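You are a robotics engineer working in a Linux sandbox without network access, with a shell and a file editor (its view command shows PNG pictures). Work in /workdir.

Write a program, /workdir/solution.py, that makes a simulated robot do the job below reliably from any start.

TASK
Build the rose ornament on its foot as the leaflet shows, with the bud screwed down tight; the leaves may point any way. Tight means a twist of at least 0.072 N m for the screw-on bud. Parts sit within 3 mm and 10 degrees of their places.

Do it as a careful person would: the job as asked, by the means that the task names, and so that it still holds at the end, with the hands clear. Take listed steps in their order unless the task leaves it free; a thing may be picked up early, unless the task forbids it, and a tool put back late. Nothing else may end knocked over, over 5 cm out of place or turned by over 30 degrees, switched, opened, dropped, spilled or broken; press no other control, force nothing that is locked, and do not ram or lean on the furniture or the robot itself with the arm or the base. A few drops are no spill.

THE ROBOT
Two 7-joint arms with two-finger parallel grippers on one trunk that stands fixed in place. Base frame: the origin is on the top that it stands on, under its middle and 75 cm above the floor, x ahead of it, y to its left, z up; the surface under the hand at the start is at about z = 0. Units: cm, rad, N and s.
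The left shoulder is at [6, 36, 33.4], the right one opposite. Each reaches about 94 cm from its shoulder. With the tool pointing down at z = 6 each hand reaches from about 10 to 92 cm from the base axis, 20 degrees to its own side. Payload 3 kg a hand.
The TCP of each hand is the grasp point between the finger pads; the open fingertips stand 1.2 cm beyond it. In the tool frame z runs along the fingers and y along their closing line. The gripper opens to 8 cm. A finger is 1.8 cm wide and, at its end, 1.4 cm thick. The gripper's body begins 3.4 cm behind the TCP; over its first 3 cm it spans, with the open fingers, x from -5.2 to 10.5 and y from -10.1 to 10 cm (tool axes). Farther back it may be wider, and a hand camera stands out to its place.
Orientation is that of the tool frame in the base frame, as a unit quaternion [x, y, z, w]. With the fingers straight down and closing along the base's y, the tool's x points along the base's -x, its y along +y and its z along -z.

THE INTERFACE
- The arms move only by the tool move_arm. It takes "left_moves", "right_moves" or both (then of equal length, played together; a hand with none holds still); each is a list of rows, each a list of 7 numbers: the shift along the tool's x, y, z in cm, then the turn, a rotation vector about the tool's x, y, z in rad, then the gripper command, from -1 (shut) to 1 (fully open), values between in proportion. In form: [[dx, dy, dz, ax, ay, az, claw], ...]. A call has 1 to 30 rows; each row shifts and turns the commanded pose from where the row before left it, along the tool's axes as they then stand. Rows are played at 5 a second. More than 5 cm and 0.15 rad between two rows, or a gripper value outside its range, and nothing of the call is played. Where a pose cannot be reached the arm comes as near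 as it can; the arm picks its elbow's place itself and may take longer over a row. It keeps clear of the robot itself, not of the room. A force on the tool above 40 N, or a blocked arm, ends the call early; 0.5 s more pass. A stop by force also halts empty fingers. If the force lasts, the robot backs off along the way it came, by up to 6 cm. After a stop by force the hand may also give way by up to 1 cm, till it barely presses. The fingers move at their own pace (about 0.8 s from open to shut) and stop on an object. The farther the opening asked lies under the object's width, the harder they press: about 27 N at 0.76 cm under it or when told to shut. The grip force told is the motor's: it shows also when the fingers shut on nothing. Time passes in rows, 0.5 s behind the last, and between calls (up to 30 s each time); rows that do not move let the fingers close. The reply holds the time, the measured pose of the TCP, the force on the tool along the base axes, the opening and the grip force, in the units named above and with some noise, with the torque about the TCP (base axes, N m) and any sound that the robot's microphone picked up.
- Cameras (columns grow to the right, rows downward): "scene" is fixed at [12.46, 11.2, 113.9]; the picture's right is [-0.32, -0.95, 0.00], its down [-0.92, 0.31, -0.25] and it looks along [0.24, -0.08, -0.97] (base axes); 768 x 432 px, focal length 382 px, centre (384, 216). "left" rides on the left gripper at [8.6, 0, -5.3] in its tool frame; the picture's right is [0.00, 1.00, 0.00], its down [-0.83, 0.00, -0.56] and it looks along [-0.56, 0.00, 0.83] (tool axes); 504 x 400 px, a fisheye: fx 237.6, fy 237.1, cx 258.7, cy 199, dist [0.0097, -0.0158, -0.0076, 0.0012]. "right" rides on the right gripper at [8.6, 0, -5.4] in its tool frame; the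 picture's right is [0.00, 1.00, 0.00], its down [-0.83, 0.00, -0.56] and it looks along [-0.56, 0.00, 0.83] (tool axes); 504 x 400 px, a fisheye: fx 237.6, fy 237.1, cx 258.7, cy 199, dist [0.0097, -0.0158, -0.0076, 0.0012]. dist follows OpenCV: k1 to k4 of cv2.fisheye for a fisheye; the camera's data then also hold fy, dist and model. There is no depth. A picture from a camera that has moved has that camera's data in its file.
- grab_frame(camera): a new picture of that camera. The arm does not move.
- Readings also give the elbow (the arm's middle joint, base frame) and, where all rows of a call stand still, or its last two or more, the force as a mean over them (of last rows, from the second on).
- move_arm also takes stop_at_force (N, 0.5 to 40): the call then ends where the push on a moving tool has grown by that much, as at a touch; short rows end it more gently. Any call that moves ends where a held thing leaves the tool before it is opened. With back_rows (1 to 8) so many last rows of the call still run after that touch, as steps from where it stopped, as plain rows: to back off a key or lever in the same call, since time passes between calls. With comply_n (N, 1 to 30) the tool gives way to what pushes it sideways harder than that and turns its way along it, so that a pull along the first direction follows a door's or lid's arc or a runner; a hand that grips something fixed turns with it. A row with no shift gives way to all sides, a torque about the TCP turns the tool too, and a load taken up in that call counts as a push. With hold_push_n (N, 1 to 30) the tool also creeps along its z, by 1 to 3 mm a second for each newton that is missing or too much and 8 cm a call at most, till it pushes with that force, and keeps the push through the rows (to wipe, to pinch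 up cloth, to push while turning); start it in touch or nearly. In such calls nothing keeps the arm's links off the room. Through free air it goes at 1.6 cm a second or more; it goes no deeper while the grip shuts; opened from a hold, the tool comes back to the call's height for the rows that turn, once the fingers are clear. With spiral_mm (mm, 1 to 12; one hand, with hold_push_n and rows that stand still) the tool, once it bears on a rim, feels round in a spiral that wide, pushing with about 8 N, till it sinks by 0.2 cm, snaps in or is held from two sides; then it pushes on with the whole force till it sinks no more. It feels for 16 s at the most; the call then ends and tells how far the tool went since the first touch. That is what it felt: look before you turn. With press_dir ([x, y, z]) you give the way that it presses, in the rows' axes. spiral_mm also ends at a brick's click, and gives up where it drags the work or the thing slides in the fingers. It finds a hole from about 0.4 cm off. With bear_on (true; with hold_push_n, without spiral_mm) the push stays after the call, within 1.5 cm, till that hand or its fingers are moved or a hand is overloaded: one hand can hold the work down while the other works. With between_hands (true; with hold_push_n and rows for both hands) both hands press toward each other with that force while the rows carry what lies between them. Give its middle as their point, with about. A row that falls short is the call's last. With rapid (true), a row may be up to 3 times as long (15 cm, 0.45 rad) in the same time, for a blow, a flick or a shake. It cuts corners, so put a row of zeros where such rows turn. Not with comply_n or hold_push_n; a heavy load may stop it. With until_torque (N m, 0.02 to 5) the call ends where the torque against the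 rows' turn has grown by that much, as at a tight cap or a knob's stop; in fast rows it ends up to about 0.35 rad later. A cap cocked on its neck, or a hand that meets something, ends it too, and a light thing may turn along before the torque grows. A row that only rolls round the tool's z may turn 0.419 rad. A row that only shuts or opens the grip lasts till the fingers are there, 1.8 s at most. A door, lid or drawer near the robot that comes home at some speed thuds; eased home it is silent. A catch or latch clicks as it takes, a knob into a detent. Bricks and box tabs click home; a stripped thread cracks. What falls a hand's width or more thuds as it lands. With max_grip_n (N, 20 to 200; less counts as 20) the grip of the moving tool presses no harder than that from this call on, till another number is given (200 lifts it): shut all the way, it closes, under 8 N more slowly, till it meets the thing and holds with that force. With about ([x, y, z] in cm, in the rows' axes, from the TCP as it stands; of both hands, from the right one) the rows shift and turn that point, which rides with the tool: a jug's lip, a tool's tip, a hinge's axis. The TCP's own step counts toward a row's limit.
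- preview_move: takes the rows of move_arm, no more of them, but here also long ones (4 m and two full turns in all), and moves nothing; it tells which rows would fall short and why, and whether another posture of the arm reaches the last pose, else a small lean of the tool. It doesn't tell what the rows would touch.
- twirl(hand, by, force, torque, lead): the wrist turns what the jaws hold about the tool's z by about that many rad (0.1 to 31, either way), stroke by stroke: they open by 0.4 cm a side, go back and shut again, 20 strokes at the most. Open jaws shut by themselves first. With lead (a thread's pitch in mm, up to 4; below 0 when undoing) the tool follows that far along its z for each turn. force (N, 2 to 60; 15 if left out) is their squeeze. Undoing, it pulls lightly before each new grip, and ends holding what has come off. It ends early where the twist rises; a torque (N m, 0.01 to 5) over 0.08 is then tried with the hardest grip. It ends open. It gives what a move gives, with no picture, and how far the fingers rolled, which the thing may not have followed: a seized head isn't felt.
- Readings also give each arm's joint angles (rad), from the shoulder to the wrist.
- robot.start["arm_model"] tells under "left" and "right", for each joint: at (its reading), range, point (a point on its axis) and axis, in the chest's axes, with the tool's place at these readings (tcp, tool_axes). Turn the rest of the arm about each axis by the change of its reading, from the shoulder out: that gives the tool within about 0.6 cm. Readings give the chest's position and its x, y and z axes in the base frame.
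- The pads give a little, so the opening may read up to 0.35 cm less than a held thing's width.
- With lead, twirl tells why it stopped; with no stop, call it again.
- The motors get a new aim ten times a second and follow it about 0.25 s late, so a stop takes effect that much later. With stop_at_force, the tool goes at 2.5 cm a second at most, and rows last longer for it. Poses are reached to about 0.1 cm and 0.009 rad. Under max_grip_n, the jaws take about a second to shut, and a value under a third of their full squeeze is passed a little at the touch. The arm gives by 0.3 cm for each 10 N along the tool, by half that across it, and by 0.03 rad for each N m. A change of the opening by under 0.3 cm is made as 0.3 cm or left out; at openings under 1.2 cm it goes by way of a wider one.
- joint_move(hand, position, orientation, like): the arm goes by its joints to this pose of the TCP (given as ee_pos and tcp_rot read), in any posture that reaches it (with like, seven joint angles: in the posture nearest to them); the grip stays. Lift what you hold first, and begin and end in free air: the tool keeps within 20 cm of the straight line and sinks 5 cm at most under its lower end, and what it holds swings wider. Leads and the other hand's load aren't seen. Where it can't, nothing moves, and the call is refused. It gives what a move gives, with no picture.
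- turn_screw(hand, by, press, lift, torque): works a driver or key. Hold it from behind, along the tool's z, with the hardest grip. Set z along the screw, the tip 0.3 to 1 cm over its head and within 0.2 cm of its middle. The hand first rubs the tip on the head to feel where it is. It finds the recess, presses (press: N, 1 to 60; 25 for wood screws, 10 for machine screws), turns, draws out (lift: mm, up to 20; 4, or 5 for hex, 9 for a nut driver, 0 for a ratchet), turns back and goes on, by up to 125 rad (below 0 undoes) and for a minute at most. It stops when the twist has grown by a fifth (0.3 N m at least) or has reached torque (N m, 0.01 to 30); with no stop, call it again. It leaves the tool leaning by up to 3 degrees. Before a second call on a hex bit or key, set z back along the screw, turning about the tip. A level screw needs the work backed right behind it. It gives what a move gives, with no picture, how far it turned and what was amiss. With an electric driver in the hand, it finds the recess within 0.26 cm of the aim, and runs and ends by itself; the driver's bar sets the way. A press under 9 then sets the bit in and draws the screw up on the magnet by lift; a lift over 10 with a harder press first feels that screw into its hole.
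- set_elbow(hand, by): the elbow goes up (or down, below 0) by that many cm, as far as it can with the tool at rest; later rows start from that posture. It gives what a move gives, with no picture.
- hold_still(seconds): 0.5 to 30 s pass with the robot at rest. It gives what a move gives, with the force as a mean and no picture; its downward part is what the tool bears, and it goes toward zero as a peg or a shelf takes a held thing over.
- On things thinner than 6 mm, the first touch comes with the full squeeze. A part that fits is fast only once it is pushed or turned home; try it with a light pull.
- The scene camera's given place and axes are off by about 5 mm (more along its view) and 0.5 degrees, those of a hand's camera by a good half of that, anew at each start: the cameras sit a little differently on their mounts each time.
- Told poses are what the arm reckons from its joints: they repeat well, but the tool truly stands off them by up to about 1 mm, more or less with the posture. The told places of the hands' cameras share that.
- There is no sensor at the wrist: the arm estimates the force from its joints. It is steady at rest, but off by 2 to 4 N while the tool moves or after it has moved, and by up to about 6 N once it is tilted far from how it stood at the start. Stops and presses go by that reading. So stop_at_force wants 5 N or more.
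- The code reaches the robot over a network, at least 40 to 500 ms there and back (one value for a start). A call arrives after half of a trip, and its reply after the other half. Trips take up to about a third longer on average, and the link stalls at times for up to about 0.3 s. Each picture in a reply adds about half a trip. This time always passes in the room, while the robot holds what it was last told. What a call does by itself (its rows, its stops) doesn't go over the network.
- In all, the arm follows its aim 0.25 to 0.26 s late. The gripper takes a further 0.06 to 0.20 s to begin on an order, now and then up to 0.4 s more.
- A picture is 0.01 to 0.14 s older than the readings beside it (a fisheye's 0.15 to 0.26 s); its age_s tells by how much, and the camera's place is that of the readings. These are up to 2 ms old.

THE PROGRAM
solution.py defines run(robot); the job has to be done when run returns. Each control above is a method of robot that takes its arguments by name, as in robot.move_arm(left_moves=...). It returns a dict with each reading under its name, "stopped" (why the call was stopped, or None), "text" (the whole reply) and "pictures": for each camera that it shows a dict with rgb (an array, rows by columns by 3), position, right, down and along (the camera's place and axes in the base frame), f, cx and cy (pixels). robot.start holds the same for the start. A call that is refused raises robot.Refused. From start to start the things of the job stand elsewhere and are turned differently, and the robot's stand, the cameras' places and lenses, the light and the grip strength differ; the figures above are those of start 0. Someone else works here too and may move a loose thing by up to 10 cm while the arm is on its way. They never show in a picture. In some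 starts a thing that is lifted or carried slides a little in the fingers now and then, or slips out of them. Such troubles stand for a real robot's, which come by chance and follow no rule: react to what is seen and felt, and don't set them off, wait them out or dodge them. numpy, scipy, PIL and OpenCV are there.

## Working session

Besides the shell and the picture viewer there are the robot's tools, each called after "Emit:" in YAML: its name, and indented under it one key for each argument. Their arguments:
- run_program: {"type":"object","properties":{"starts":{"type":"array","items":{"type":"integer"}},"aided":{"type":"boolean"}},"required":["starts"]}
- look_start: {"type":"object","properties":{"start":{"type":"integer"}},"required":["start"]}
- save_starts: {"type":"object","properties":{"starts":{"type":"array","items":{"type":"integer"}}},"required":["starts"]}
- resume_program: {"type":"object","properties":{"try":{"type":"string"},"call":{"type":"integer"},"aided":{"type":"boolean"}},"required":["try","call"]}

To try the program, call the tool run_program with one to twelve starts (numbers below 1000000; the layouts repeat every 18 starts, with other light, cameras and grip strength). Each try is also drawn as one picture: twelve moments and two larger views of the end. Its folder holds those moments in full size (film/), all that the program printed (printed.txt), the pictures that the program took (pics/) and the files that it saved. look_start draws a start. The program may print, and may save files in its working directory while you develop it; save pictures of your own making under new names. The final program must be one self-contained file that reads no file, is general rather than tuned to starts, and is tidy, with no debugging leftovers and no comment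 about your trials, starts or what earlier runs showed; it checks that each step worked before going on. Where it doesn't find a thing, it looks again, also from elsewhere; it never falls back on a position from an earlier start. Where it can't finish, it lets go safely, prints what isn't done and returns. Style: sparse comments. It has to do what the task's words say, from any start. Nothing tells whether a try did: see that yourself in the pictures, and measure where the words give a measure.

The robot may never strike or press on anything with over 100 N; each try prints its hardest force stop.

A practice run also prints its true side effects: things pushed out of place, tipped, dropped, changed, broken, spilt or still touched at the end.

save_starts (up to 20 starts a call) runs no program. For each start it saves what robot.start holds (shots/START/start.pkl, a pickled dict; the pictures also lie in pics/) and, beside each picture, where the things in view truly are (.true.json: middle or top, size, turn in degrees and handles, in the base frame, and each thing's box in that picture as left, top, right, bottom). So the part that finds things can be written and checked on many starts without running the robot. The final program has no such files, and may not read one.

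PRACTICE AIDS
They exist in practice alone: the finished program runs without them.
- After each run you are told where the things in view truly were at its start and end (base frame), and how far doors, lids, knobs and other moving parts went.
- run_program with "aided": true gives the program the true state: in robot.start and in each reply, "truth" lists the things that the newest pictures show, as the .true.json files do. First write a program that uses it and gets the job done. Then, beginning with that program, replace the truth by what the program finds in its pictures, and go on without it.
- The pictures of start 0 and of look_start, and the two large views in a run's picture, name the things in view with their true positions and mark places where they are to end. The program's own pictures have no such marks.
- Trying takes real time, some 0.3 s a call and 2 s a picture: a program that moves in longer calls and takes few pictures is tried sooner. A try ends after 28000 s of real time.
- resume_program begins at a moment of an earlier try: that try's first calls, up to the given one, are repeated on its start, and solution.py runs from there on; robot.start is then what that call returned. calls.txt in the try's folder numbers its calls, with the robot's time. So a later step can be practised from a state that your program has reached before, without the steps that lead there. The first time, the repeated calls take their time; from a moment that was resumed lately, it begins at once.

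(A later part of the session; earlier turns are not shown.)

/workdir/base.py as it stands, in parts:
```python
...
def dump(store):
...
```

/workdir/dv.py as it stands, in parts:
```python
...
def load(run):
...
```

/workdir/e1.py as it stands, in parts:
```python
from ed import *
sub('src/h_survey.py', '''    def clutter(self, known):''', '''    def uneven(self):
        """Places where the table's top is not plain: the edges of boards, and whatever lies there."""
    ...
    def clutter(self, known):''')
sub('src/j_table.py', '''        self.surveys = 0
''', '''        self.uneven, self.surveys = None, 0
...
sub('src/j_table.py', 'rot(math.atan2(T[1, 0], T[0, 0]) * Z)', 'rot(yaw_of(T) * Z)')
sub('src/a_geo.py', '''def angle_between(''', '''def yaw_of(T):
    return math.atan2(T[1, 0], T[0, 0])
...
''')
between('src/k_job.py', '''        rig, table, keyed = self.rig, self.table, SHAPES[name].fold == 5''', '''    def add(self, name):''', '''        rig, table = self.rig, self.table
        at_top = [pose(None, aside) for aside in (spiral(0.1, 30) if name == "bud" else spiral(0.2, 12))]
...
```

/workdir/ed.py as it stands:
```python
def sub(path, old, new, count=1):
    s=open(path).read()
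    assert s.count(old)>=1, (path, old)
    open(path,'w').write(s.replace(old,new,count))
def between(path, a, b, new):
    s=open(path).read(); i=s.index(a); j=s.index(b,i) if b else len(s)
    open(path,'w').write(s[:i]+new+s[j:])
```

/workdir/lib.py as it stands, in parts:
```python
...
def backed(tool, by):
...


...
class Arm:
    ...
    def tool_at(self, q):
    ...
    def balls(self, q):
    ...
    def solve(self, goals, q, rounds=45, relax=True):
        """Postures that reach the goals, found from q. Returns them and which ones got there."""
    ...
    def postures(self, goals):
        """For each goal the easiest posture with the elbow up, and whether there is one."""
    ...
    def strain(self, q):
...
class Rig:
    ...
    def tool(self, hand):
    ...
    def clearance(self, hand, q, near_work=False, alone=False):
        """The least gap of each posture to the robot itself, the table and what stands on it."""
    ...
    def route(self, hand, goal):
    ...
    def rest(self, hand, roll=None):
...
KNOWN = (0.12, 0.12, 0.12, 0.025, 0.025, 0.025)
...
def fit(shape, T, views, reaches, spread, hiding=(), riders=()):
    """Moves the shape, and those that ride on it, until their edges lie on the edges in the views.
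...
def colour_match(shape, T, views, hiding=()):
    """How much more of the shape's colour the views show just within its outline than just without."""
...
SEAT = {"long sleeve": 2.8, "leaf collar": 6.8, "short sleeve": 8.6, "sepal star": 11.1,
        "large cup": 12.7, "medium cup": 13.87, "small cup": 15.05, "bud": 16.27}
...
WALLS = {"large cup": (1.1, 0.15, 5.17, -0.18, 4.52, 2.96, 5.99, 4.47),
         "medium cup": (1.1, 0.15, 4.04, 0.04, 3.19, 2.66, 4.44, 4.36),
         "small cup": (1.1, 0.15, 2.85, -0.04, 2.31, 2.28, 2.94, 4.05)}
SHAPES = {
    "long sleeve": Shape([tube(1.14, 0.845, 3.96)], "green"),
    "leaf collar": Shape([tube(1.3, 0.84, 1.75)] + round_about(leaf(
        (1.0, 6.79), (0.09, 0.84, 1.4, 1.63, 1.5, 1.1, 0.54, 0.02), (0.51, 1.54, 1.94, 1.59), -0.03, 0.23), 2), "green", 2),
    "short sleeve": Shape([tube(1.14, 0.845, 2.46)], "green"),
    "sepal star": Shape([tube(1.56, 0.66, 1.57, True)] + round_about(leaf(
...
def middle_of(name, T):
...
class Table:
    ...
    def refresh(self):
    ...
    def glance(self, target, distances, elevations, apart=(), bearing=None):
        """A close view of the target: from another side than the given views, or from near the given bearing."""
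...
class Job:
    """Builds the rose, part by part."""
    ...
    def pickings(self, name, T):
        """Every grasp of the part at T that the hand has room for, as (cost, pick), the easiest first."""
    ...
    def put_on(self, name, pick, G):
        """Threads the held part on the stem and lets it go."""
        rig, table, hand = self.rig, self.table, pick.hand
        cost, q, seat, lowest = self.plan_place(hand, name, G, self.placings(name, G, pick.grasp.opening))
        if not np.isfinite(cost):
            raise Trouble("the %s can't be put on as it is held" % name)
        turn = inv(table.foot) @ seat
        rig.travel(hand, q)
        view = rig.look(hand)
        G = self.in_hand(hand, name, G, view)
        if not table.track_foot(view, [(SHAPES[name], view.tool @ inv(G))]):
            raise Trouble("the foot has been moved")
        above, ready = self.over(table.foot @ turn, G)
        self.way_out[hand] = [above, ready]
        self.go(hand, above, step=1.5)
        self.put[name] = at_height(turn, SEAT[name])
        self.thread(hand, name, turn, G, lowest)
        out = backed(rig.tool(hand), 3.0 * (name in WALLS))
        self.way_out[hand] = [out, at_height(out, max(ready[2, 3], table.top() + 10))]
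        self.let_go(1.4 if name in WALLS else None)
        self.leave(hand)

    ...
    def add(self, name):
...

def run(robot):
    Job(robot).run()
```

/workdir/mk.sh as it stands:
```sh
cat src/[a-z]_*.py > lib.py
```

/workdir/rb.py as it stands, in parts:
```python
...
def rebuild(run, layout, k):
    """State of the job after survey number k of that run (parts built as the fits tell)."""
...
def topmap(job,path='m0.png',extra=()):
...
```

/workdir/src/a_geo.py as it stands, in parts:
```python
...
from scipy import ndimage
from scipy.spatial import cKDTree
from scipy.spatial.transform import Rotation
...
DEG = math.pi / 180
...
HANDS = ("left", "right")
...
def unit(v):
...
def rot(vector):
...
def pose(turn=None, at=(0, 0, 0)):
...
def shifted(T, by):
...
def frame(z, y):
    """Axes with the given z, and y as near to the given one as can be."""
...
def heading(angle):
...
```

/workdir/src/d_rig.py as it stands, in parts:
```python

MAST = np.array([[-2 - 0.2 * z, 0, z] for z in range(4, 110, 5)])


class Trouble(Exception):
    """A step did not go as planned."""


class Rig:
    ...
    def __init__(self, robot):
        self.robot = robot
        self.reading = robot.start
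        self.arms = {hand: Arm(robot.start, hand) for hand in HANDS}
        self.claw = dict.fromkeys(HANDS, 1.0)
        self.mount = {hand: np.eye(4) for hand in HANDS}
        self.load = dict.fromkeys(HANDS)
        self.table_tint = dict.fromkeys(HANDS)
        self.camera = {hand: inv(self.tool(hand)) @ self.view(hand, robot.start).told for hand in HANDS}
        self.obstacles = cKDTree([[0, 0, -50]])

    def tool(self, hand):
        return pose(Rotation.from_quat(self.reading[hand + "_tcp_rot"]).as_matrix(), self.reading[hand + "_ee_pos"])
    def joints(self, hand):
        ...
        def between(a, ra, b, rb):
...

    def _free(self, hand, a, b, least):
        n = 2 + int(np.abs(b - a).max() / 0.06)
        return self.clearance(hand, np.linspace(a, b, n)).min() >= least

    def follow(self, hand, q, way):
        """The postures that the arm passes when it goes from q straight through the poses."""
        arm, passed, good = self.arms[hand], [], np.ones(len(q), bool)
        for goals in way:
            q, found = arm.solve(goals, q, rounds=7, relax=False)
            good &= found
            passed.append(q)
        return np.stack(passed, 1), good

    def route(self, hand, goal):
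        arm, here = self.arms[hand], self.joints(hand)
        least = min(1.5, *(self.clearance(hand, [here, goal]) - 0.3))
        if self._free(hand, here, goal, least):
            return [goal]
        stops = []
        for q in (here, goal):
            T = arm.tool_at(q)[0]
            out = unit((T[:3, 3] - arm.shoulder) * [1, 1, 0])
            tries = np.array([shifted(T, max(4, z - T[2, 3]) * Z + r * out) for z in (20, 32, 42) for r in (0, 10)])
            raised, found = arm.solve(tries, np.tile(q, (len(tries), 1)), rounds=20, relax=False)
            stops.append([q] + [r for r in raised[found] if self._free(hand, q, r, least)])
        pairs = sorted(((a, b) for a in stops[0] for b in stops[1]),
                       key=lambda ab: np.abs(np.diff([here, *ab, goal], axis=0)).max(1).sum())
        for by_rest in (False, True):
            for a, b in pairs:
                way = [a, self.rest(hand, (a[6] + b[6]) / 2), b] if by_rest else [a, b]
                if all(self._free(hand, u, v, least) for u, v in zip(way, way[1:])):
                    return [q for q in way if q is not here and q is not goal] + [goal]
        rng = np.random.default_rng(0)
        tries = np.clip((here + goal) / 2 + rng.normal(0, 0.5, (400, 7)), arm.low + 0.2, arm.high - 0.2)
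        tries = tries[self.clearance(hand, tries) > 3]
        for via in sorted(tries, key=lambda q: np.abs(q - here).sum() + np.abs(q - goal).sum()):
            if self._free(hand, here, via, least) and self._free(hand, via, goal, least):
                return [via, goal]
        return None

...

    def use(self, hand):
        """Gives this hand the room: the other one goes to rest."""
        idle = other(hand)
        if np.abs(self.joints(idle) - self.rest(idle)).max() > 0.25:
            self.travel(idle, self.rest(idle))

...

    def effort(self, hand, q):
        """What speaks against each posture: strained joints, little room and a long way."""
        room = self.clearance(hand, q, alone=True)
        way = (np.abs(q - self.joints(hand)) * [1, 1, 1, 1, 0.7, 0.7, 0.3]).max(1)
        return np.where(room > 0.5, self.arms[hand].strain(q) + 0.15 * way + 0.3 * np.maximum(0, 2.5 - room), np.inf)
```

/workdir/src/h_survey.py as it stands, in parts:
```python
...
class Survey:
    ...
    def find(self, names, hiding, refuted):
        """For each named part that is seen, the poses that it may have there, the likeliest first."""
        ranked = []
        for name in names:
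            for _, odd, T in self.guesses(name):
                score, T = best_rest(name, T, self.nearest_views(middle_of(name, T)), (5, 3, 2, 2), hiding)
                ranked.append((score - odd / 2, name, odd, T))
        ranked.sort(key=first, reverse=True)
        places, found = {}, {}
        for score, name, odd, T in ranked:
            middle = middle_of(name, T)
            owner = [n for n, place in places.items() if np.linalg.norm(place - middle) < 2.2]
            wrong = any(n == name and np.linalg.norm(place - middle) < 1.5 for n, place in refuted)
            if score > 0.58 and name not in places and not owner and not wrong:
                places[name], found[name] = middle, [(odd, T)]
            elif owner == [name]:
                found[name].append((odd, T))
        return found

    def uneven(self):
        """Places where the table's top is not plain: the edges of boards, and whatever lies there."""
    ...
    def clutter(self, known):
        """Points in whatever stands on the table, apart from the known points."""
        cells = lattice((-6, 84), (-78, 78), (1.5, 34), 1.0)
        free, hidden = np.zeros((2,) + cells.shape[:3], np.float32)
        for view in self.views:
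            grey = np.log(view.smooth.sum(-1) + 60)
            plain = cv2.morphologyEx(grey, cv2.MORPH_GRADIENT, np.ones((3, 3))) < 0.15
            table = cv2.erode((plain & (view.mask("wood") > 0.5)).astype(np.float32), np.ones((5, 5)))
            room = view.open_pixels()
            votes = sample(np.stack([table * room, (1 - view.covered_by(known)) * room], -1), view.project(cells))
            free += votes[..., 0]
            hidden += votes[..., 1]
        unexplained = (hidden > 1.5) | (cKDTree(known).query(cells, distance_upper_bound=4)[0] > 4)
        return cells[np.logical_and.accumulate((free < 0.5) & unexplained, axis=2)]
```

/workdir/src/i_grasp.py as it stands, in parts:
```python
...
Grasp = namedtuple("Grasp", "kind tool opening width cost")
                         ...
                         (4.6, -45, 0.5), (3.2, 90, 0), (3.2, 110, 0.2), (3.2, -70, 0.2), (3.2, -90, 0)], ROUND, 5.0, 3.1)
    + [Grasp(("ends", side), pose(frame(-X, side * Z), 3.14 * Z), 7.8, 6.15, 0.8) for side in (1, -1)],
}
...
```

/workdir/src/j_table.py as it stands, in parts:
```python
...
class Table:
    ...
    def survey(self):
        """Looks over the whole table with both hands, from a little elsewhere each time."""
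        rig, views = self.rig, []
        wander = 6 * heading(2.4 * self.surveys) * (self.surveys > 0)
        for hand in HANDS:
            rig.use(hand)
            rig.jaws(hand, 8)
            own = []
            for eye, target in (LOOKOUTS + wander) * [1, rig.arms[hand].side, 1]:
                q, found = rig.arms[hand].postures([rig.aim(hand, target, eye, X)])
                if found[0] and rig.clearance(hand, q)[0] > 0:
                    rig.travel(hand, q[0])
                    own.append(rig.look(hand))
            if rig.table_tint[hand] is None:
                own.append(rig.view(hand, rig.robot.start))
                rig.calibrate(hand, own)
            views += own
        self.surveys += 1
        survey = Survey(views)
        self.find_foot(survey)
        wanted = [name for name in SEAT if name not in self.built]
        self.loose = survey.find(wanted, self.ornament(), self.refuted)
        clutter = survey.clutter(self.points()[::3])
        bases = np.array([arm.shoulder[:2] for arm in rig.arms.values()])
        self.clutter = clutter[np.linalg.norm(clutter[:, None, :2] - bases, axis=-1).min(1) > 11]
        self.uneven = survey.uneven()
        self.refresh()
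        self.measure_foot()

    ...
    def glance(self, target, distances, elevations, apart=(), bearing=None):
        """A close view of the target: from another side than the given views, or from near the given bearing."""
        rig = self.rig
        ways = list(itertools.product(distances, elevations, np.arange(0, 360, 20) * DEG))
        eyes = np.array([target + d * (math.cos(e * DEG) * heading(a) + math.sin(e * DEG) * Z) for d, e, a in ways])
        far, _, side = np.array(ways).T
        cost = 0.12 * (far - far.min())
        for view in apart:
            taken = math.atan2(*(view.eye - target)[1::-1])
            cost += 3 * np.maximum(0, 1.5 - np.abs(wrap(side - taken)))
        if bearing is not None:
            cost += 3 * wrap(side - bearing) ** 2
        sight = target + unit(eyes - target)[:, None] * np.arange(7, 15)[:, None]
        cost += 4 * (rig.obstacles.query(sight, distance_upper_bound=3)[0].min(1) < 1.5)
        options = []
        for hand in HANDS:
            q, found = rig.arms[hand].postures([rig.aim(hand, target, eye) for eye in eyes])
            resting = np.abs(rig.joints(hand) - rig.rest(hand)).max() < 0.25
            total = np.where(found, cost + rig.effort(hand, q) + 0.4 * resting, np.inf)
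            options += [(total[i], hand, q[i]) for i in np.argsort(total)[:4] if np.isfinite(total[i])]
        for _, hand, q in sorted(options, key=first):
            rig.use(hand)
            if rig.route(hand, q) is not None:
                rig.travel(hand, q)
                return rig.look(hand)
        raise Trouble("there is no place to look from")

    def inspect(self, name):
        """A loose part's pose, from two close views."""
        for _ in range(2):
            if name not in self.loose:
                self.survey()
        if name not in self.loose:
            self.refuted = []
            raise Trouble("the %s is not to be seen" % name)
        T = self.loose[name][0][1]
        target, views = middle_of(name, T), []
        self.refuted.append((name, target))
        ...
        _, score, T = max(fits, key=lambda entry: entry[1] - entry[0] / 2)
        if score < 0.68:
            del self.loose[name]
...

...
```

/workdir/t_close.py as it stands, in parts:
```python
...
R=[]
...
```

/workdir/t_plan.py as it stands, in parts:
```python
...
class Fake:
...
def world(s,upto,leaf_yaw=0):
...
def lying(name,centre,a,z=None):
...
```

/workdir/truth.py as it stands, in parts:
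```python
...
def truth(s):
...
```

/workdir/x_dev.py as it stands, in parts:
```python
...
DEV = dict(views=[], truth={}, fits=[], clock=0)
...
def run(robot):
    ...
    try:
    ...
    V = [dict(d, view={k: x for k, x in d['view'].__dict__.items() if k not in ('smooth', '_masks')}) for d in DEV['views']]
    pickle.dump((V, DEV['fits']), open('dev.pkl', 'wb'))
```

View /workdir/m0.png

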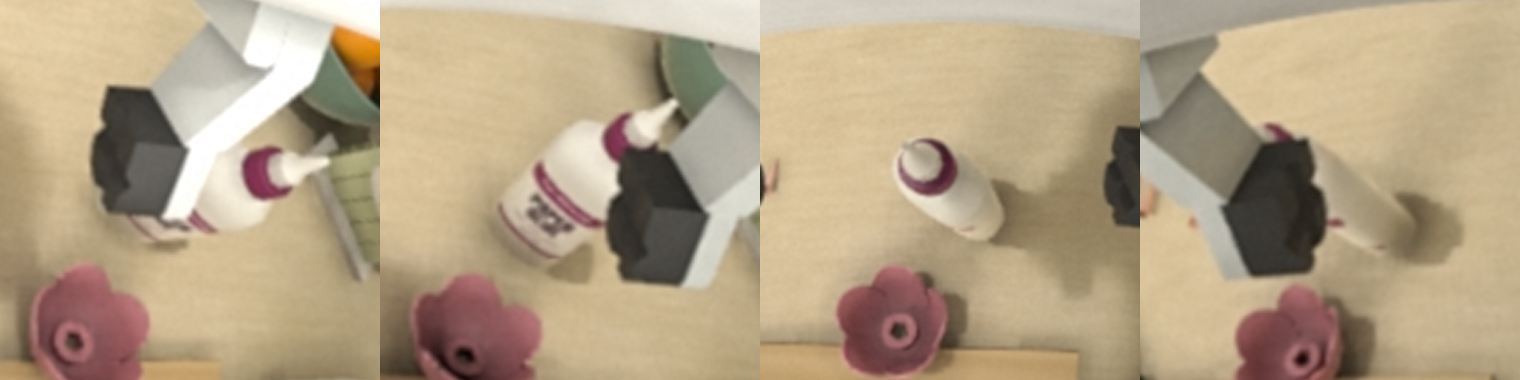

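```bash
cd /workdir && cat > e2.py <<'EOF'
from ed import *
sub('src/h_survey.py', '''        return cells[np.logical_and.accumulate((free < 0.5) & unexplained, axis=2)]''',
'''        filled = (free < 0.5) & unexplained
        return cells[ndimage.binary_dilation(np.logical_and.accumulate(filled, axis=2), iterations=2, mask=filled)]''')
sub('src/i_grasp.py', '''    + [Grasp(("ends", side), pose(frame(-X, side * Z), 3.14 * Z), 7.8, 6.15, 0.8) for side in (1, -1)],''',
'''    + [Grasp("ends", pose(frame(-heading(turn * DEG), side * Z), 3.14 * Z), 7.8, 6.15, 0.8)
       for turn in (0, 25, -25, 50, -50) for side in (1, -1)],''')
EOF
python3 e2.py; ./mk.sh; python3 t10.py | tail -12
cat > t11.py <<'EOF'
from t_plan import *
from multiprocessing import Pool
name=sys.argv[1]
def one(p):
    out=''
    for a in (0,45,90,135):
        if name in('bud',) or len(sys.argv)>2: T=lying(name,[*p,0.9+{'bud':1.62}.get(name,1.14)],a*DEG)
        else: T=pose(rot(a*DEG*Z/ (SHAPES[name].fold or 1)*2),[*p,0.9])
        t.loose={name:[(0,T)]}; t.refresh()
        P=job.pickings(name,T)
        out+='.' if not P else 'b' if len({q.hand for c,q in P})==2 else P[0][1].hand[0]
    return out
job,_=world(3,name,20); t=job.table
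xs=range(14,35,4); ys=range(-8,-50,-5)
with Pool(2) as P: R=P.map(one,[(x,y) for x in xs for y in ys])
print('    ',' '.join('%4d'%y for y in ys))
for i,x in enumerate(xs): print('%4d'%x,' '.join(R[i*len(ys):(i+1)*len(ys)]))
EOF
time python3 t11.py bud
```

```text
023_start57 [1.4 1.2 1.3 0.8 0.8]
023_start57 [0.8 0.9 1.1 0.8 0.8]
023_start57 [1.5 1.5 1.3 0.8 0.8]
023_start54 [0.8 1.3 1.2 0.8 0.8]
023_start54 [0.8 1.2 1.2 0.8 0.8]
023_start54 [1.8 1.5 1.2 0.8 0.8]
020_start52 [1.5 1.5 1.2 0.8 0.8]
020_start52 [1.1 1.2 1.2 0.8 0.8]
020_start52 [1.5 1.2 0.9 0.8 0.8]
020_start36 [1.4 1.9 2.1 0.9 0.8]
020_start36 [1.4 1.1 0.9 0.8 0.8]
020_start36 [1.2 1.2 1.2 0.8 0.8]
       -8  -13  -18  -23  -28  -33  -38  -43  -48
  14 l.l. l.ll b.bl r... .... .... .... .... rr..
  18 l... llll blbl bbbl bbbb ll.. .... rrr. rrr.
  22 l... .b.l bbbl bbbb bblb lb.b lb.b rbrb rbrb
  26 bb.. bbbb bbbl bbbb bbbb bbbb bbbb rbr. rrrr
  30 bbbr bbbb bbbb bbbb bbbb bbbb brbr bbbb brbr
  34 bbbb bbbb bbbb bbbb bbbb blbl rlrl rrrr rrrr
real	0m30.569s
user	0m57.648s
sys	0m0.498s
```

```bash
cd /workdir && cat > t12.py <<'EOF'
from rb import *
job,V,F,n=rebuild('023_start54',0,3); t=job.table; rig=job.rig
print(n,list(t.built),list(t.loose))
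for h in HANDS:
    print(h,rig.arms[h].tool_at(rig.rest(h))[0][:3,3], rig.arms[h].low, rig.arms[h].high)
    b=rig.arms[h].balls(rig.rest(h))[0]; print(b.min(0),b.max(0))
for q in ([1.13,0.66,0.01,1.7,0.38,0.49,0.74],[1.29,0.63,-0.15,1.84,-0.19,0.2,1.34],[1.21,0.63,-0.07,1.83,-0.34,0.21,-1.69]):
    q=np.array(q)
    for roll in (-2.5,-1.5,0,1.5):
        rig.reading['right_joint angles']=list(rig.rest('right',roll))
        r=rig.route('left',q)
        print(roll,rig.clearance('left',[q]),None if r is None else len(r),end=' | ')
    print(rig.arms['left'].tool_at(q)[0][:3,3])
topmap(job)
EOF
python3 t12.py; grep -a -B3 -A1 "no clear way" runs/023_start54/log.txt | cut -c1-150;  grep -a "REFUSED" runs/023_start57/log.txt | cut -c1-150
```

```text
16 ['long sleeve', 'leaf collar', 'short sleeve', 'sepal star', 'large cup'] ['bud', 'medium cup', 'small cup']
left [40.95 39.52 56.96] [-2.86 -1.73 -2.86  0.1  -2.86 -0.58 -3.65] [2.86 1.73 2.86 3.04 2.86 3.12 2.08]
[-10.26  29.01   4.39] [41.11 46.32 81.23]
right [ 40.95 -39.49  56.95] [-2.86 -1.73 -2.86  0.1  -2.86 -0.58 -3.65] [2.86 1.73 2.86 3.04 2.86 3.12 2.08]
[-10.27 -46.28   4.39] [ 41.11 -28.97  81.22]
-2.5 [4.] 1 | -1.5 [4.] 1 | 0 [4.] 1 | 1.5 [4.] 1 | [ 35.98 -30.86  14.66]
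-2.5 [3.73] 2 | -1.5 [3.73] 2 | 0 [3.73] 2 | 1.5 [3.73] 2 | [ 35.27 -30.78  15.03]
-2.5 [4.4] 1 | -1.5 [4.4] 1 | 0 [4.4] 1 | 1.5 [4.4] 1 | [ 34.99 -30.94  14.88]
   fit#80 best_rest<inspect medium cup v[67, 68] 0.23 moved 0.51/16.3 err [-0.39 -1.02  1.04] tilt 96/0 dyaw -9
   fit#81 best_rest<inspect medium cup v[67, 68] 0.21 moved 0.62/17.4 err [-0.24 -1.06  1.05] tilt 86/0 dyaw -8
take medium cup: left kind (1, 0) hover 15 q [1.13 0.66 0.01 1.7  0.38 0.49 0.74]
Trouble: no clear way for the left arm
recover []  t=0 call 327 cpu 40
--
   fit#93 best_rest<inspect medium cup v[79, 80] 0.76 moved 0.17/0.4 err [-0.02  0.08 -0.09] tilt 0/0 dyaw -1
   fit#94 best_rest<inspect medium cup v[79, 80] 0.76 moved 0.17/24.2 err [-0.02  0.08 -0.08] tilt 0/0 dyaw -1
take medium cup: left kind (1, -18) hover 15 q [ 1.29  0.63 -0.15  1.84 -0.19  0.2   1.34]
Trouble: no clear way for the left arm
recover []  t=0 call 385 cpu 50
  REFUSED joint_move travel<glance<inspect<add it found no way there; nothing moved
  REFUSED joint_move travel<glance<inspect<add it found no way there; nothing moved
  REFUSED joint_move travel<glance<inspect<add it found no way there; nothing moved
  REFUSED joint_move travel<glance<inspect<add it found no way there; nothing moved
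```

```bash
cd /workdir && cat > t12.py <<'EOF'
from rb import *
job,V,F,n=rebuild('023_start54',0,3); t=job.table; rig=job.rig
q=np.array([1.13,0.66,0.01,1.7,0.38,0.49,0.74])
for i in (67,68,79,80):
    h=V[i]['hand']; T=V[i]['view'].tool
    p,ok=rig.arms[h].postures([T]); print(i,h,T[:3,3],p,ok,rig.clearance(h,p))
    if h=='left':
        rig.reading['left_joint angles']=list(p[0]); r=rig.route('left',q); print(r)
        rig.reading['left_joint angles']=list(rig.rest('left',0))
job,V,F,n=rebuild('023_start57',3,4); t=job.table; rig=job.rig
for i,d in enumerate(V[60:100],60): print(i,d['hand'],d['who'][:14],d['view'].tool[:3,3],end='; ') if 'survey' not in d['who'] else None
EOF
python3 t12.py; grep -a -B6 "REFUSED" runs/023_start57/log.txt | head -8| cut -c1-150; ls runs/023_start57; head -3 runs/023_start57/calls.txt
```

```text
67 right [ 36.31 -36.92  12.58] [[-0.05 -0.19  0.    2.89  0.11  0.64  0.21]] [ True] [2.14]
68 left [ 37.28 -35.31  12.48] [[ 1.14  1.    0.01  1.06  0.06  1.07 -1.32]] [ True] [0.34]
None
79 right [ 36.34 -36.59  12.57] [[-0.02 -0.18 -0.    2.89 -0.01  0.65 -0.01]] [ True] [1.05]
80 left [ 37.38 -35.29  12.49] [[ 1.14  1.    0.01  1.06  0.07  1.07 -1.33]] [ True] [0.25]
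None
62 right glance<on_stem [26.28  4.59 15.13]; 63 left glance<inspect [ 27.49 -28.95  11.72]; 64 left glance<inspect [ 32.32 -27.68  15.41]; 65 left take<add<step [ 27.49 -29.29   6.28]; 66 left take<add<step [ 27.33 -29.57  25.55]; 67 left put_on<add<ste [22.82  1.45 27.27]; 68 left glance<on_stem [26.26 -1.35 17.21]; 69 right glance<inspect [25.14 18.96 10.98]; 70 right glance<inspect [22.65 16.86 11.01]; 71 right take<add<step [22.89 18.21  6.06]; 72 right take<add<step [22.77 18.31 14.97]; 73 right put_on<add<ste [23.47  1.13 27.01]; 74 right glance<on_stem [25.11  5.61 19.24];    fit#174 fit_ornament<track_foot foot v[73] 0.77 moved 0.18/0.0 err [-0.02  0.02 -0.  ] tilt 0/0 dyaw -1
thread ['right', 'sepal star']  t=621 call 351 cpu 51
  call 353 move_arm play<line<feel<thread [23.31  1.2  17.02] F[0.5, 1.2, -2.3] M[-0.15, 0.14, 0.04] w6.42 stopped in row 12 (right hand): the force o
   fit#175 fit_ornament<track_foot foot v[74] 0.86 moved 0.14/0.0 err [-0.06 -0.07 -0.  ] tilt 0/0 dyaw -1
   fit#176 on_stem<add sepal star v[74] 0.80 moved 0.04/4.5 err [ 0.   -0.01  0.  ] tilt 0/0 dyaw 0
add ['large cup']  t=0 call 359 cpu 51
  REFUSED joint_move travel<glance<inspect<add it found no way there; nothing moved
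--
calls.txt
dev.pkl
film
film.png
log.txt
pics
printed.txt
solution.py
1 1.3 s move_arm
2 3.0 s move_arm
3 4.5 s joint_move
```

```bash
cd /workdir && sed -n 355,366p runs/023_start57/calls.txt | tr '\n' ';'; cat > t12.py <<'EOF'
from rb import *
job,V,F,n=rebuild('023_start57',3,3); t=job.table; rig=job.rig
for nme in list(SEAT)[:4]: t.built.setdefault(nme,pose(None,SEAT[nme]*Z)); t.loose.pop(nme,None)
t.refresh()
h='right'; p,ok=rig.arms[h].postures([V[74]['view'].tool]); rig.reading['right_joint angles']=list(p[0]); print(p)
class R:
    class Refused(Exception): pass
    def joint_move(s,hand,position,orientation,like):
        q=np.array(like); rig.reading[hand+'_joint angles']=like; print(hand,np.array(position),q,rig.clearance(hand,[q])); return dict(rig.reading,stopped=None)
rig.robot=R(); rig.look=lambda h:None
T=t.loose['large cup'][0][1]
t.glance(middle_of('large cup',T),(18,23),(52,68))
EOF
python3 t12.py
```

```text
355 629.2 s move_arm;356 631.2 s move_arm;357 633.2 s joint_move;358 634.5 s hold_still;359 634.8 s grab_frame;360 637.4 s joint_move;361 640.4 s joint_move;362 643.2 s joint_move;363 644.6 s move_arm;364 648.7 s joint_move;365 652.1 s joint_move;366 653.3 s hold_still;[[ 1.13  0.18  0.    2.17  0.04  1.24 -3.09]]
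right [28.03 23.66 16.56] [ 1.2   0.57  0.01  1.66  0.05  1.13 -2.14] [7.1]
right [27.16 38.16 12.15] [ 1.27  0.95  0.01  1.15  0.06  1.01 -1.2 ] [2.53]
```

```bash
cd /workdir && python3 -c "
from truth import truth
S={}
for s in range(18):
    for n,x in truth(s).items():
        if x.get('foot_top_z') and x['foot_top_z'][1]>19: S.setdefault((n,tuple(round(v) for v in x['centre'][:2]),x['foot_top_z'][1],tuple(x['size'])),[]).append(s)
for k,v in S.items(): print(k,v)
" | cut -c1-150 | head -30
```

```text
('bird house ornament', (51, -61), 27.7, (15.3, 5.0, 27.6)) [0, 1, 2, 3, 4, 5, 6, 7, 9, 10, 12, 13, 14, 15, 16, 17]
('leaflet', (67, 18), 26.5, (42.0, 19.3, 26.5)) [3, 4, 5, 7, 8, 10, 11, 13, 14, 15]
('leaflet', (66, 17), 26.5, (42.0, 19.3, 26.5)) [9]
```

```bash
cd /workdir && cat > e3.py <<'EOF'
from ed import *
sub('src/a_geo.py', 'from scipy.spatial import cKDTree', 'from scipy.sparse.csgraph import dijkstra\nfrom scipy.spatial import cKDTree')
sub('src/d_rig.py', '''MAST = np.array([[-2 - 0.2 * z, 0, z] for z in range(4, 110, 5)])
''', '''MAST = np.array([[-2 - 0.2 * z, 0, z] for z in range(4, 110, 5)])


def joint_span(a, b):
    """How far two postures are apart; the wrist's joints count less."""
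    return (np.abs(a - b) * [1, 1, 1, 1, 0.7, 0.7, 0.3]).max(-1)
''')
sub('src/d_rig.py', '''        self.obstacles = cKDTree([[0, 0, -50]])
''', '''        self.obstacles = cKDTree([[0, 0, -50]])
        self.unreached = {hand: [] for hand in HANDS}
''')
between('src/d_rig.py', '    def _free(self', '    def follow(self', '')
between('src/d_rig.py', '    def route(self', '    def use(self', '''    def stops(self, hand, ends):
        """Postures by which a way between two others may lead, and what speaks against each."""
        arm, rng = self.arms[hand], np.random.default_rng(0)
        stops = [ends, [self.rest(hand, ends[:, 6].mean())]]
        for q, T in zip(ends, arm.tool_at(ends)):
            out = unit((T[:3, 3] - arm.shoulder) * [1, 1, 0])
            tries = np.array([shifted(T, max(4, z - T[2, 3]) * Z + r * out) for z in (20, 32, 42) for r in (-10, 0, 10)])
            stops.append(arm.solve(tries, np.tile(q, (len(tries), 1)), rounds=20, relax=False)[0])
        chance = [q + rng.normal(0, spread, (40, 7)) for q, spread in zip([*ends, ends.mean(0)], (0.2, 0.2, 0.5))]
        stops, chance = np.concatenate(stops), np.clip(np.concatenate(chance), arm.low + 0.1, arm.high - 0.1)
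        return np.concatenate([stops, chance]), np.repeat([0.2, 1.0], [len(stops), len(chance)])

    def route(self, hand, goal, barred=()):
        """The stops on a short and clear way to the posture, or None."""
        ends = np.array([self.joints(hand), goal])
        spare = self.clearance(hand, ends) - 0.3

        def clear(q):
            good = self.clearance(hand, q) >= np.minimum(1.5, (spare + 4 * joint_span(q[:, None], ends)).min(1))
            return np.all([good] + [joint_span(q, middle) > reach for middle, reach in barred], 0)

        def free(a, b):
            return clear(np.linspace(a, b, 3 + int(np.abs(b - a).max() / 0.06))).all()

        if free(*ends):
            return [goal]
        stops, cost = self.stops(hand, ends)
        good = clear(stops) | (np.arange(len(stops)) < 2)
        stops, checked = stops[good], set()
        lengths = joint_span(stops[:, None], stops) + cost[good]
        for _ in range(400):
            far, before = dijkstra(lengths, indices=0, return_predecessors=True)
            if not np.isfinite(far[1]):
                break
            way = [1]
            while way[0] != 0:
                way.insert(0, before[way[0]])
            for leg in set(zip(way, way[1:])) - checked:
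                checked.add(leg)
                if not free(*stops[list(leg)]):
                    lengths[leg] = np.inf
            if np.isfinite(lengths[way[:-1], way[1:]]).all():
                return stops[way[1:]]
        return None

    def rest(self, hand, roll=None):
        return np.array([-0.55, -0.75, 0, 2.1, 0, 1.5, self.joints(hand)[6] if roll is None else roll])

    def swing(self, hand, q):
        T = self.arms[hand].tool_at(q)[0]
        self.reading = self.robot.joint_move(hand=hand, position=T[:3, 3].tolist(), like=q.tolist(),
                                             orientation=Rotation.from_matrix(T[:3, :3]).as_quat().tolist())
        if self.reading["stopped"]:
            raise Trouble("the %s arm was stopped: %s" % (hand, self.reading["stopped"]))

    def reach(self, hand, goal):
        """By the joints to a posture, on a way that is clear. False if there is none."""
        barred = []
        while len(barred) < 4 and (way := self.route(hand, goal, barred)) is not None:
            try:
                for stop in way:
                    here = self.joints(hand)
                    for q in np.linspace(here, stop, math.ceil(joint_span(here, stop) / 0.7 + 1e-6) + 1)[1:]:
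                        self.swing(hand, q)
                return True
            except self.robot.Refused:
                barred.append(((self.joints(hand) + q) / 2, 0.3 * joint_span(self.joints(hand), q)))
        self.unreached[hand].append(goal)
        return False

    def travel(self, hand, goal):
        if not self.reach(hand, goal):
            raise Trouble("there is no clear way for the %s arm" % hand)

''')
between('src/d_rig.py', '    def effort(self', None, '''    def effort(self, hand, q, least=0.5):
        """What speaks against each posture: strained joints, little room, a long way or none."""
        room = self.clearance(hand, q, alone=True)
        cost = self.arms[hand].strain(q) + 0.15 * joint_span(q, self.joints(hand)) + 0.3 * np.maximum(0, 2.5 - room)
        cost += sum(2 * (joint_span(q, goal) < 0.3) for goal in self.unreached[hand])
        return np.where(room > least, cost, np.inf)
''')
sub('src/j_table.py', '''                if found[0] and rig.clearance(hand, q)[0] > 0:
                    rig.travel(hand, q[0])
''', '''                if found[0] and rig.clearance(hand, q)[0] > 0 and rig.reach(hand, q[0]):
''')
sub('src/j_table.py', '''            if rig.route(hand, q) is not None:
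                rig.travel(hand, q)
''', '''            if rig.reach(hand, q):
''')
sub('src/j_table.py', 'cost + rig.effort(hand, q) + 0.4 * resting', 'cost + rig.effort(hand, q, 1.5) + 0.4 * resting')
sub('src/j_table.py', '''            self.refuted = []
            raise Trouble("the %s is not to be seen" % name)''', '''            raise Trouble("the %s is not to be seen" % name)''')
between('src/h_survey.py', '''                ranked.append((score - odd / 2, name, odd, T))''', '''        return found

    def uneven''', '''                doubts = sum(n == name and np.linalg.norm(place - middle_of(name, T)) < 1.5 for n, place in refuted)
                ranked.append((score - odd / 2 - 0.1 * doubts, name, odd, T))
        places, found = {}, {}
        for score, name, odd, T in sorted(ranked, key=first, reverse=True):
            middle = middle_of(name, T)
            owner = [n for n, place in places.items() if np.linalg.norm(place - middle) < 2.2]
            if score > 0.56 and name not in places and not owner:
                places[name], found[name] = middle, [(odd, T)]
            elif owner == [name]:
                found[name].append((odd, T))
''')
EOF
python3 e3.py; ./mk.sh
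cat > t13.py <<'EOF'
from dv import *
import re
rows=[]
for run in ('019_start36','019_start52','020_start36','020_start52','023_start54','023_start57'):
    try: V,F=load(run)
    except Exception as e: print(run,e); continue
    groups={}
    for k,(who,name,T,ids,sc) in enumerate(F):
        if who.startswith('best_rest<inspect'):
            if sc>groups.get(tuple(ids),(0,))[0]: groups[tuple(ids)]=(sc,k,name,T)
    n=0
    for ids,(sc,k,name,T) in groups.items():
        if name=='bud':
            n+=1
            if n>3: continue
        tr=V[ids[-1]]['truth'].get(name); e=np.linalg.norm((middle_of(name,T)-tr['centre'])[:2]) if tr else -1
        sh=SHAPES[name]; each=[]
        for i in ids:
            U,s=fit(sh,T,[V[i]['view']],(5,3,2,2),KNOWN); each.append((s+colour_match(sh,U,[V[i]['view']]))/2)
        rows.append((sc,np.mean(each),run[-9:],k,name,e,V[ids[0]]['hand'][0]+V[ids[1]]['hand'][0]))
for r in sorted(rows)[:16]: print('%.2f %.2f %s #%d %s err %.2f %s'%r)
print(len(rows))
EOF
python3 t13.py
```

```text
0.29 0.32 3_start57 #3 long sleeve err 31.08 ll
0.66 0.82 3_start54 #3 bud err 0.16 ll
0.70 0.81 3_start54 #121 small cup err 0.18 ll
0.71 0.86 3_start54 #77 medium cup err 0.19 rl
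0.72 0.81 0_start36 #141 bud err 0.13 rr
0.74 0.84 3_start54 #180 bud err 0.12 ll
0.76 0.90 3_start54 #108 medium cup err 0.16 rl
0.76 0.85 3_start54 #166 bud err 0.09 ll
0.76 0.90 3_start54 #94 medium cup err 0.17 rl
0.77 0.83 0_start36 #144 bud err 0.14 rr
0.77 0.78 0_start52 #11 bud err 0.17 rr
0.77 0.84 0_start52 #139 large cup err 0.24 rr
0.80 0.86 3_start57 #336 large cup err 0.23 rr
0.80 0.84 3_start54 #55 sepal star err 0.34 rr
0.81 0.89 3_start54 #66 large cup err 0.42 rr
0.81 0.81 0_start52 #3 bud err 0.17 rr
54
```

```bash
cd /workdir && sed -i 's/if score < 0.68:/if score < 0.6:/' src/j_table.py && ./mk.sh; grep -ac "in_hand<thread" runs/023_*/log.txt; grep -av "0\.[0-4][0-9] moved" runs/023_start57/log.txt | awk '/^add..leaf collar/{c++} c<2' | grep -av "find_foot\|measure_foot\|^recover\|^survey" | cut -c1-165 | head -60;  grep -a "fit#3 \|fit#4 " runs/023_start57/log.txt
```

```text
runs/023_start54/log.txt:0
runs/023_start57/log.txt:0
add ['long sleeve']  t=0 call 43 cpu 10
Trouble: the long sleeve is not where it was seen
add ['long sleeve']  t=0 call 97 cpu 19
   fit#8 best_rest<inspect long sleeve v[24, 25] 0.91 moved 0.21/1.5 err [ 0.07 -0.02 -0.14] tilt 0/0
take long sleeve: right kind (3.0, 25) hover 15 q [1.04 1.01 0.   0.94 0.3  1.51 0.7 ]
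Trouble: the long sleeve has been moved
add ['long sleeve']  t=0 call 154 cpu 30
   fit#14 best_rest<inspect long sleeve v[37, 38] 0.91 moved 0.54/4.7 err [ 0.07  0.   -0.02] tilt 0/0
take long sleeve: left kind (2.9, 50) hover 15 q [ 0.3   0.11 -0.    2.51 -0.4   1.35 -0.26]
   fit#15 take<add long sleeve v[39] 0.88 moved 0.09/0.0 err [ 0.01 -0.07 -0.02] tilt 0/0
  call 175 move_arm play<jaws<take<add [34.98 35.77  3.78] F[-2.7, -2.0, -2.9] M[0.32, -0.02, -0.21] w2.2  []
   fit#16 in_hand<take long sleeve v[40] 0.81 moved 0.05/0.1 err [ 0.1  -0.02 -0.06] tilt 0/0
   fit#17 in_hand<take long sleeve v[40] 0.86 moved 0.20/0.5 err [ 0.11 -0.01  0.11] tilt 1/0
   fit#18 in_hand<put_on long sleeve v[41] 0.82 moved 0.02/0.1 err [ 0.04  0.04 -0.03] tilt 0/0
   fit#19 in_hand<put_on long sleeve v[41] 0.90 moved 0.19/0.4 err [0.02 0.06 0.14] tilt 0/0
   fit#20 fit_ornament<track_foot foot v[41] 0.85 moved 0.05/0.0 err [ 0.04 -0.09 -0.  ] tilt 0/0 dyaw -2
thread ['left', 'long sleeve']  t=312 call 184 cpu 32
   fit#21 fit_ornament<track_foot foot v[42] 0.86 moved 0.22/0.0 err [ 0.21 -0.23 -0.  ] tilt 0/0 dyaw -2
   fit#22 on_stem<add long sleeve v[42] 0.91 moved 0.07/1.8 err [ 0.2  -0.1  -0.09] tilt 0/0
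add ['leaf collar']  t=0 call 194 cpu 33
   fit#23 best_rest<inspect leaf collar v[43, 44] 0.84 moved 0.20/3.5 err [-0.02 -0.07 -0.12] tilt 79/79
take leaf collar: left kind (1, -1) hover 15 q [ 0.94  0.41 -0.    1.98 -0.07  0.95 -1.75]
   fit#26 take<add leaf collar v[45] 0.74 moved 0.09/0.2 err [-0.11 -0.07 -0.12] tilt 79/79
  call 208 move_arm play<jaws<take<add [40.21 -8.94  2.05] F[-1.7, -0.2, -1.1] M[-0.06, -0.21, -0.07] w0.61  []
   fit#27 in_hand<take leaf collar v[46] 0.53 moved 0.05/0.5 err [ 0.07 -0.14 -0.15] tilt 79/78
   fit#28 in_hand<take leaf collar v[46] 0.79 moved 0.20/1.1 err [ 0.06  0.   -0.1 ] tilt 78/78
   fit#30 in_hand<put_on leaf collar v[47] 0.75 moved 0.45/4.6 err [ 0.12  0.16 -0.19] tilt 5/3
   fit#31 fit_ornament<track_foot foot v[47] 0.85 moved 0.20/0.0 err [ 0.27 -0.01 -0.  ] tilt 0/0 dyaw -2
thread ['left', 'leaf collar']  t=376 call 217 cpu 35
  call 223 joint_move travel<glance<on_stem<add [24.3   1.44 23.34] F[-1.9, -2.3, -3.1] M[0.29, 0.02, -0.03] w2.2  ['heard: thud']
   fit#39 fit_ornament<track_foot foot v[49] 0.78 moved 1.22/0.0 err [ 0.1   0.17 -0.  ] tilt 0/0 dyaw -4
Trouble: the leaf collar is not in its place
add ['leaf collar']  t=0 call 284 cpu 47
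   fit#147 fit_ornament<track_foot foot v[62] 0.81 moved 0.09/0.0 err [-0.05 -0.05 -0.  ] tilt 0/0 dyaw -1
   fit#149 on_stem<add leaf collar v[62] 0.86 moved 0.01/9.0 err [ 0.01  0.06 -0.  ] tilt 0/0
add ['short sleeve']  t=0 call 289 cpu 47
   fit#154 best_rest<inspect short sleeve v[63, 64] 0.84 moved 0.23/9.5 err [-0.  -0.1 -0.3] tilt 1/0
   fit#157 best_rest<inspect short sleeve v[63, 64] 0.53 moved 0.61/19.0 err [ 0.07 -0.05 -0.07] tilt 108/0
take short sleeve: left kind (2.0, 0) hover 25 q [ 1.25  0.49  0.    1.59  0.    1.04 -2.03]
   fit#159 take<add short sleeve v[65] 0.74 moved 0.10/0.0 err [-0.1  -0.11 -0.3 ] tilt 1/0
  call 309 move_arm play<jaws<take<add [ 27.28 -29.57   2.8 ] F[-0.6, -0.5, 0.3] M[-0.22, -0.04, 0.03] w2.2  []
   fit#160 in_hand<take short sleeve v[66] 0.60 moved 0.04/0.1 err [-0.08 -0.02 -0.22] tilt 1/1
   fit#161 in_hand<take short sleeve v[66] 0.83 moved 0.33/0.2 err [ 0.14 -0.1   0.01] tilt 1/1
   fit#162 in_hand<put_on short sleeve v[67] 0.89 moved 0.03/0.1 err [-0.05  0.12 -0.06] tilt 0/0
   fit#163 in_hand<put_on short sleeve v[67] 0.91 moved 0.07/0.4 err [-0.02  0.09 -0.08] tilt 0/0
   fit#164 fit_ornament<track_foot foot v[67] 0.81 moved 0.05/0.0 err [ 0.01  0.02 -0.  ] tilt 0/0 dyaw -1
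thread ['left', 'short sleeve']  t=554 call 318 cpu 49
   fit#165 fit_ornament<track_foot foot v[68] 0.83 moved 0.34/0.0 err [ 0.27 -0.24 -0.  ] tilt 0/0 dyaw -1
   fit#166 on_stem<add short sleeve v[68] 0.79 moved 0.17/1.4 err [ 0.1  -0.01 -0.24] tilt 0/0
add ['sepal star']  t=0 call 326 cpu 49
   fit#167 best_rest<inspect sepal star v[69, 70] 0.84 moved 0.08/0.2 err [ 0.07 -0.07 -0.02] tilt 0/0 dyaw -0
   fit#168 best_rest<inspect sepal star v[69, 70] 0.65 moved 0.36/2.7 err [ 0.07 -0.04  0.61] tilt 179/0 dyaw -0
take sepal star: right kind (1, 0) hover 15 q [ 1.27  0.32  0.    2.16 -0.    0.66 -1.73]
   fit#169 take<add sepal star v[71] 0.87 moved 0.05/0.2 err [ 0.07 -0.01 -0.02] tilt 0/0 dyaw -0
  call 343 move_arm play<jaws<take<add [22.88 18.31  2.43] F[1.2, 0.3, -0.8] M[0.13, 0.15, -0.15] w6.42  []
   fit#170 in_hand<take sepal star v[72] 0.89 moved 0.12/0.7 err [-0.  0.  0.] tilt 1/0 dyaw -0
   fit#171 in_hand<take sepal star v[72] 0.91 moved 0.14/1.2 err [0.03 0.02 0.02] tilt 0/0 dyaw -1
   fit#172 in_hand<put_on sepal star v[73] 0.93 moved 0.03/0.2 err [ 0.06  0.05 -0.06] tilt 0/0 dyaw -0
   fit#173 in_hand<put_on sepal star v[73] 0.93 moved 0.05/0.4 err [ 0.08  0.08 -0.04] tilt 0/0 dyaw -0
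   fit#174 fit_ornament<track_foot foot v[73] 0.77 moved 0.18/0.0 err [-0.02  0.02 -0.  ] tilt 0/0 dyaw -1
   fit#3 best_rest<inspect long sleeve v[11, 12] 0.29 moved 1.50/51.0 err [-4.6  30.74 -2.24] tilt 64/0
   fit#4 fit_ornament<find_foot foot v[13, 17, 14, 18] 0.79 moved 0.15/0.0 err [-0.09 -0.08 -0.  ] tilt 0/0 dyaw -0
```

```bash
cd /workdir && cat > e4.py <<'EOF'
from ed import *
sub('src/k_job.py', 'out = backed(rig.tool(hand), 3.0 * (name in WALLS))', 'out = backed(rig.tool(hand), 4.0 * (pick.grasp.width < 1))')
sub('x_dev.py', '''def run(robot):''', '''_recover = Job.recover
DEV['states'] = []
def _rec(self):
    DEV['states'].append(pickle.dumps(dict(table={k: v for k, v in self.table.__dict__.items() if k != 'rig'}, reading={k: v for k, v in self.rig.reading.items() if k.startswith(HANDS)}, failed=self.failed, put=self.put, held=self.held, load=self.rig.load, mount=self.rig.mount, tint=self.rig.table_tint, calls=DEV.get('calls'))))
    if len(DEV['states']) > MAXT + 1: raise RuntimeError('too many troubles')
    return _recover(self)
Job.recover = _rec
MAXT = 5
def run(robot):''')
sub('x_dev.py', '''    pickle.dump((V, DEV['fits']), open('dev.pkl', 'wb'))''', '''    pickle.dump((V, DEV['fits']), open('dev.pkl', 'wb')); pickle.dump(DEV['states'], open('states.pkl', 'wb'))''')
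open('rb.py','a').write('''
def state(run,k):
    d=sorted(glob.glob('runs/*%s'%run))[-1]
    s=pickle.loads(pickle.load(open(d+'/states.pkl','rb'))[k])
    job=Job(Fake(int(d.split('start')[1])%18)); job.table.__dict__.update(s['table']); job.rig.reading.update(s['reading'])
    job.failed,job.put,job.held,job.rig.load=s['failed'],s['put'],s['held'],s['load']
    job.table.refresh(); return job
''')
EOF
python3 e4.py; ./mk.sh; cat > t12.py <<'EOF'
from rb import *
import time
job,V,F,n=rebuild('023_start54',0,3); t=job.table; rig=job.rig
print(rig.arms['left'].tool_at(rig.rest('left'))[0][:3,3],rig.clearance('left',[rig.rest('left')]))
q=np.array([1.13,0.66,0.01,1.7,0.38,0.49,0.74])
rig.reading['left_joint angles']=[1.14,1.,0.01,1.06,0.06,1.07,-1.32]
t0=time.time(); print(rig.route('left',q),time.time()-t0)
t0=time.time(); print(rig.route('left',rig.rest('left')),time.time()-t0)
h=rig.joints('left'); t0=time.time(); print(rig.route('left',rig.rest('left'),[((h+rig.rest('left'))/2,0.2)]),time.time()-t0)
EOF
python3 t12.py;  cat lib.py x_dev.py > solution.py
```

```text
[35.45 54.07 61.3 ] [13.78]
[[ 1.14  0.41  0.01  1.54  0.06  1.18 -1.32]
 [ 1.13  0.66  0.01  1.7   0.38  0.49  0.74]] 0.15921425819396973
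[[ 1.14  0.91  0.01  0.7   0.05  1.51 -1.3 ]
 [-0.55 -0.75  0.    2.1   0.    1.5  -1.32]] 0.11321735382080078
[[ 1.14  0.52  0.01  1.68  0.07  0.93 -1.33]
 [-0.55 -0.75  0.    2.1   0.    1.5  -1.32]] 0.19815993309020996
```

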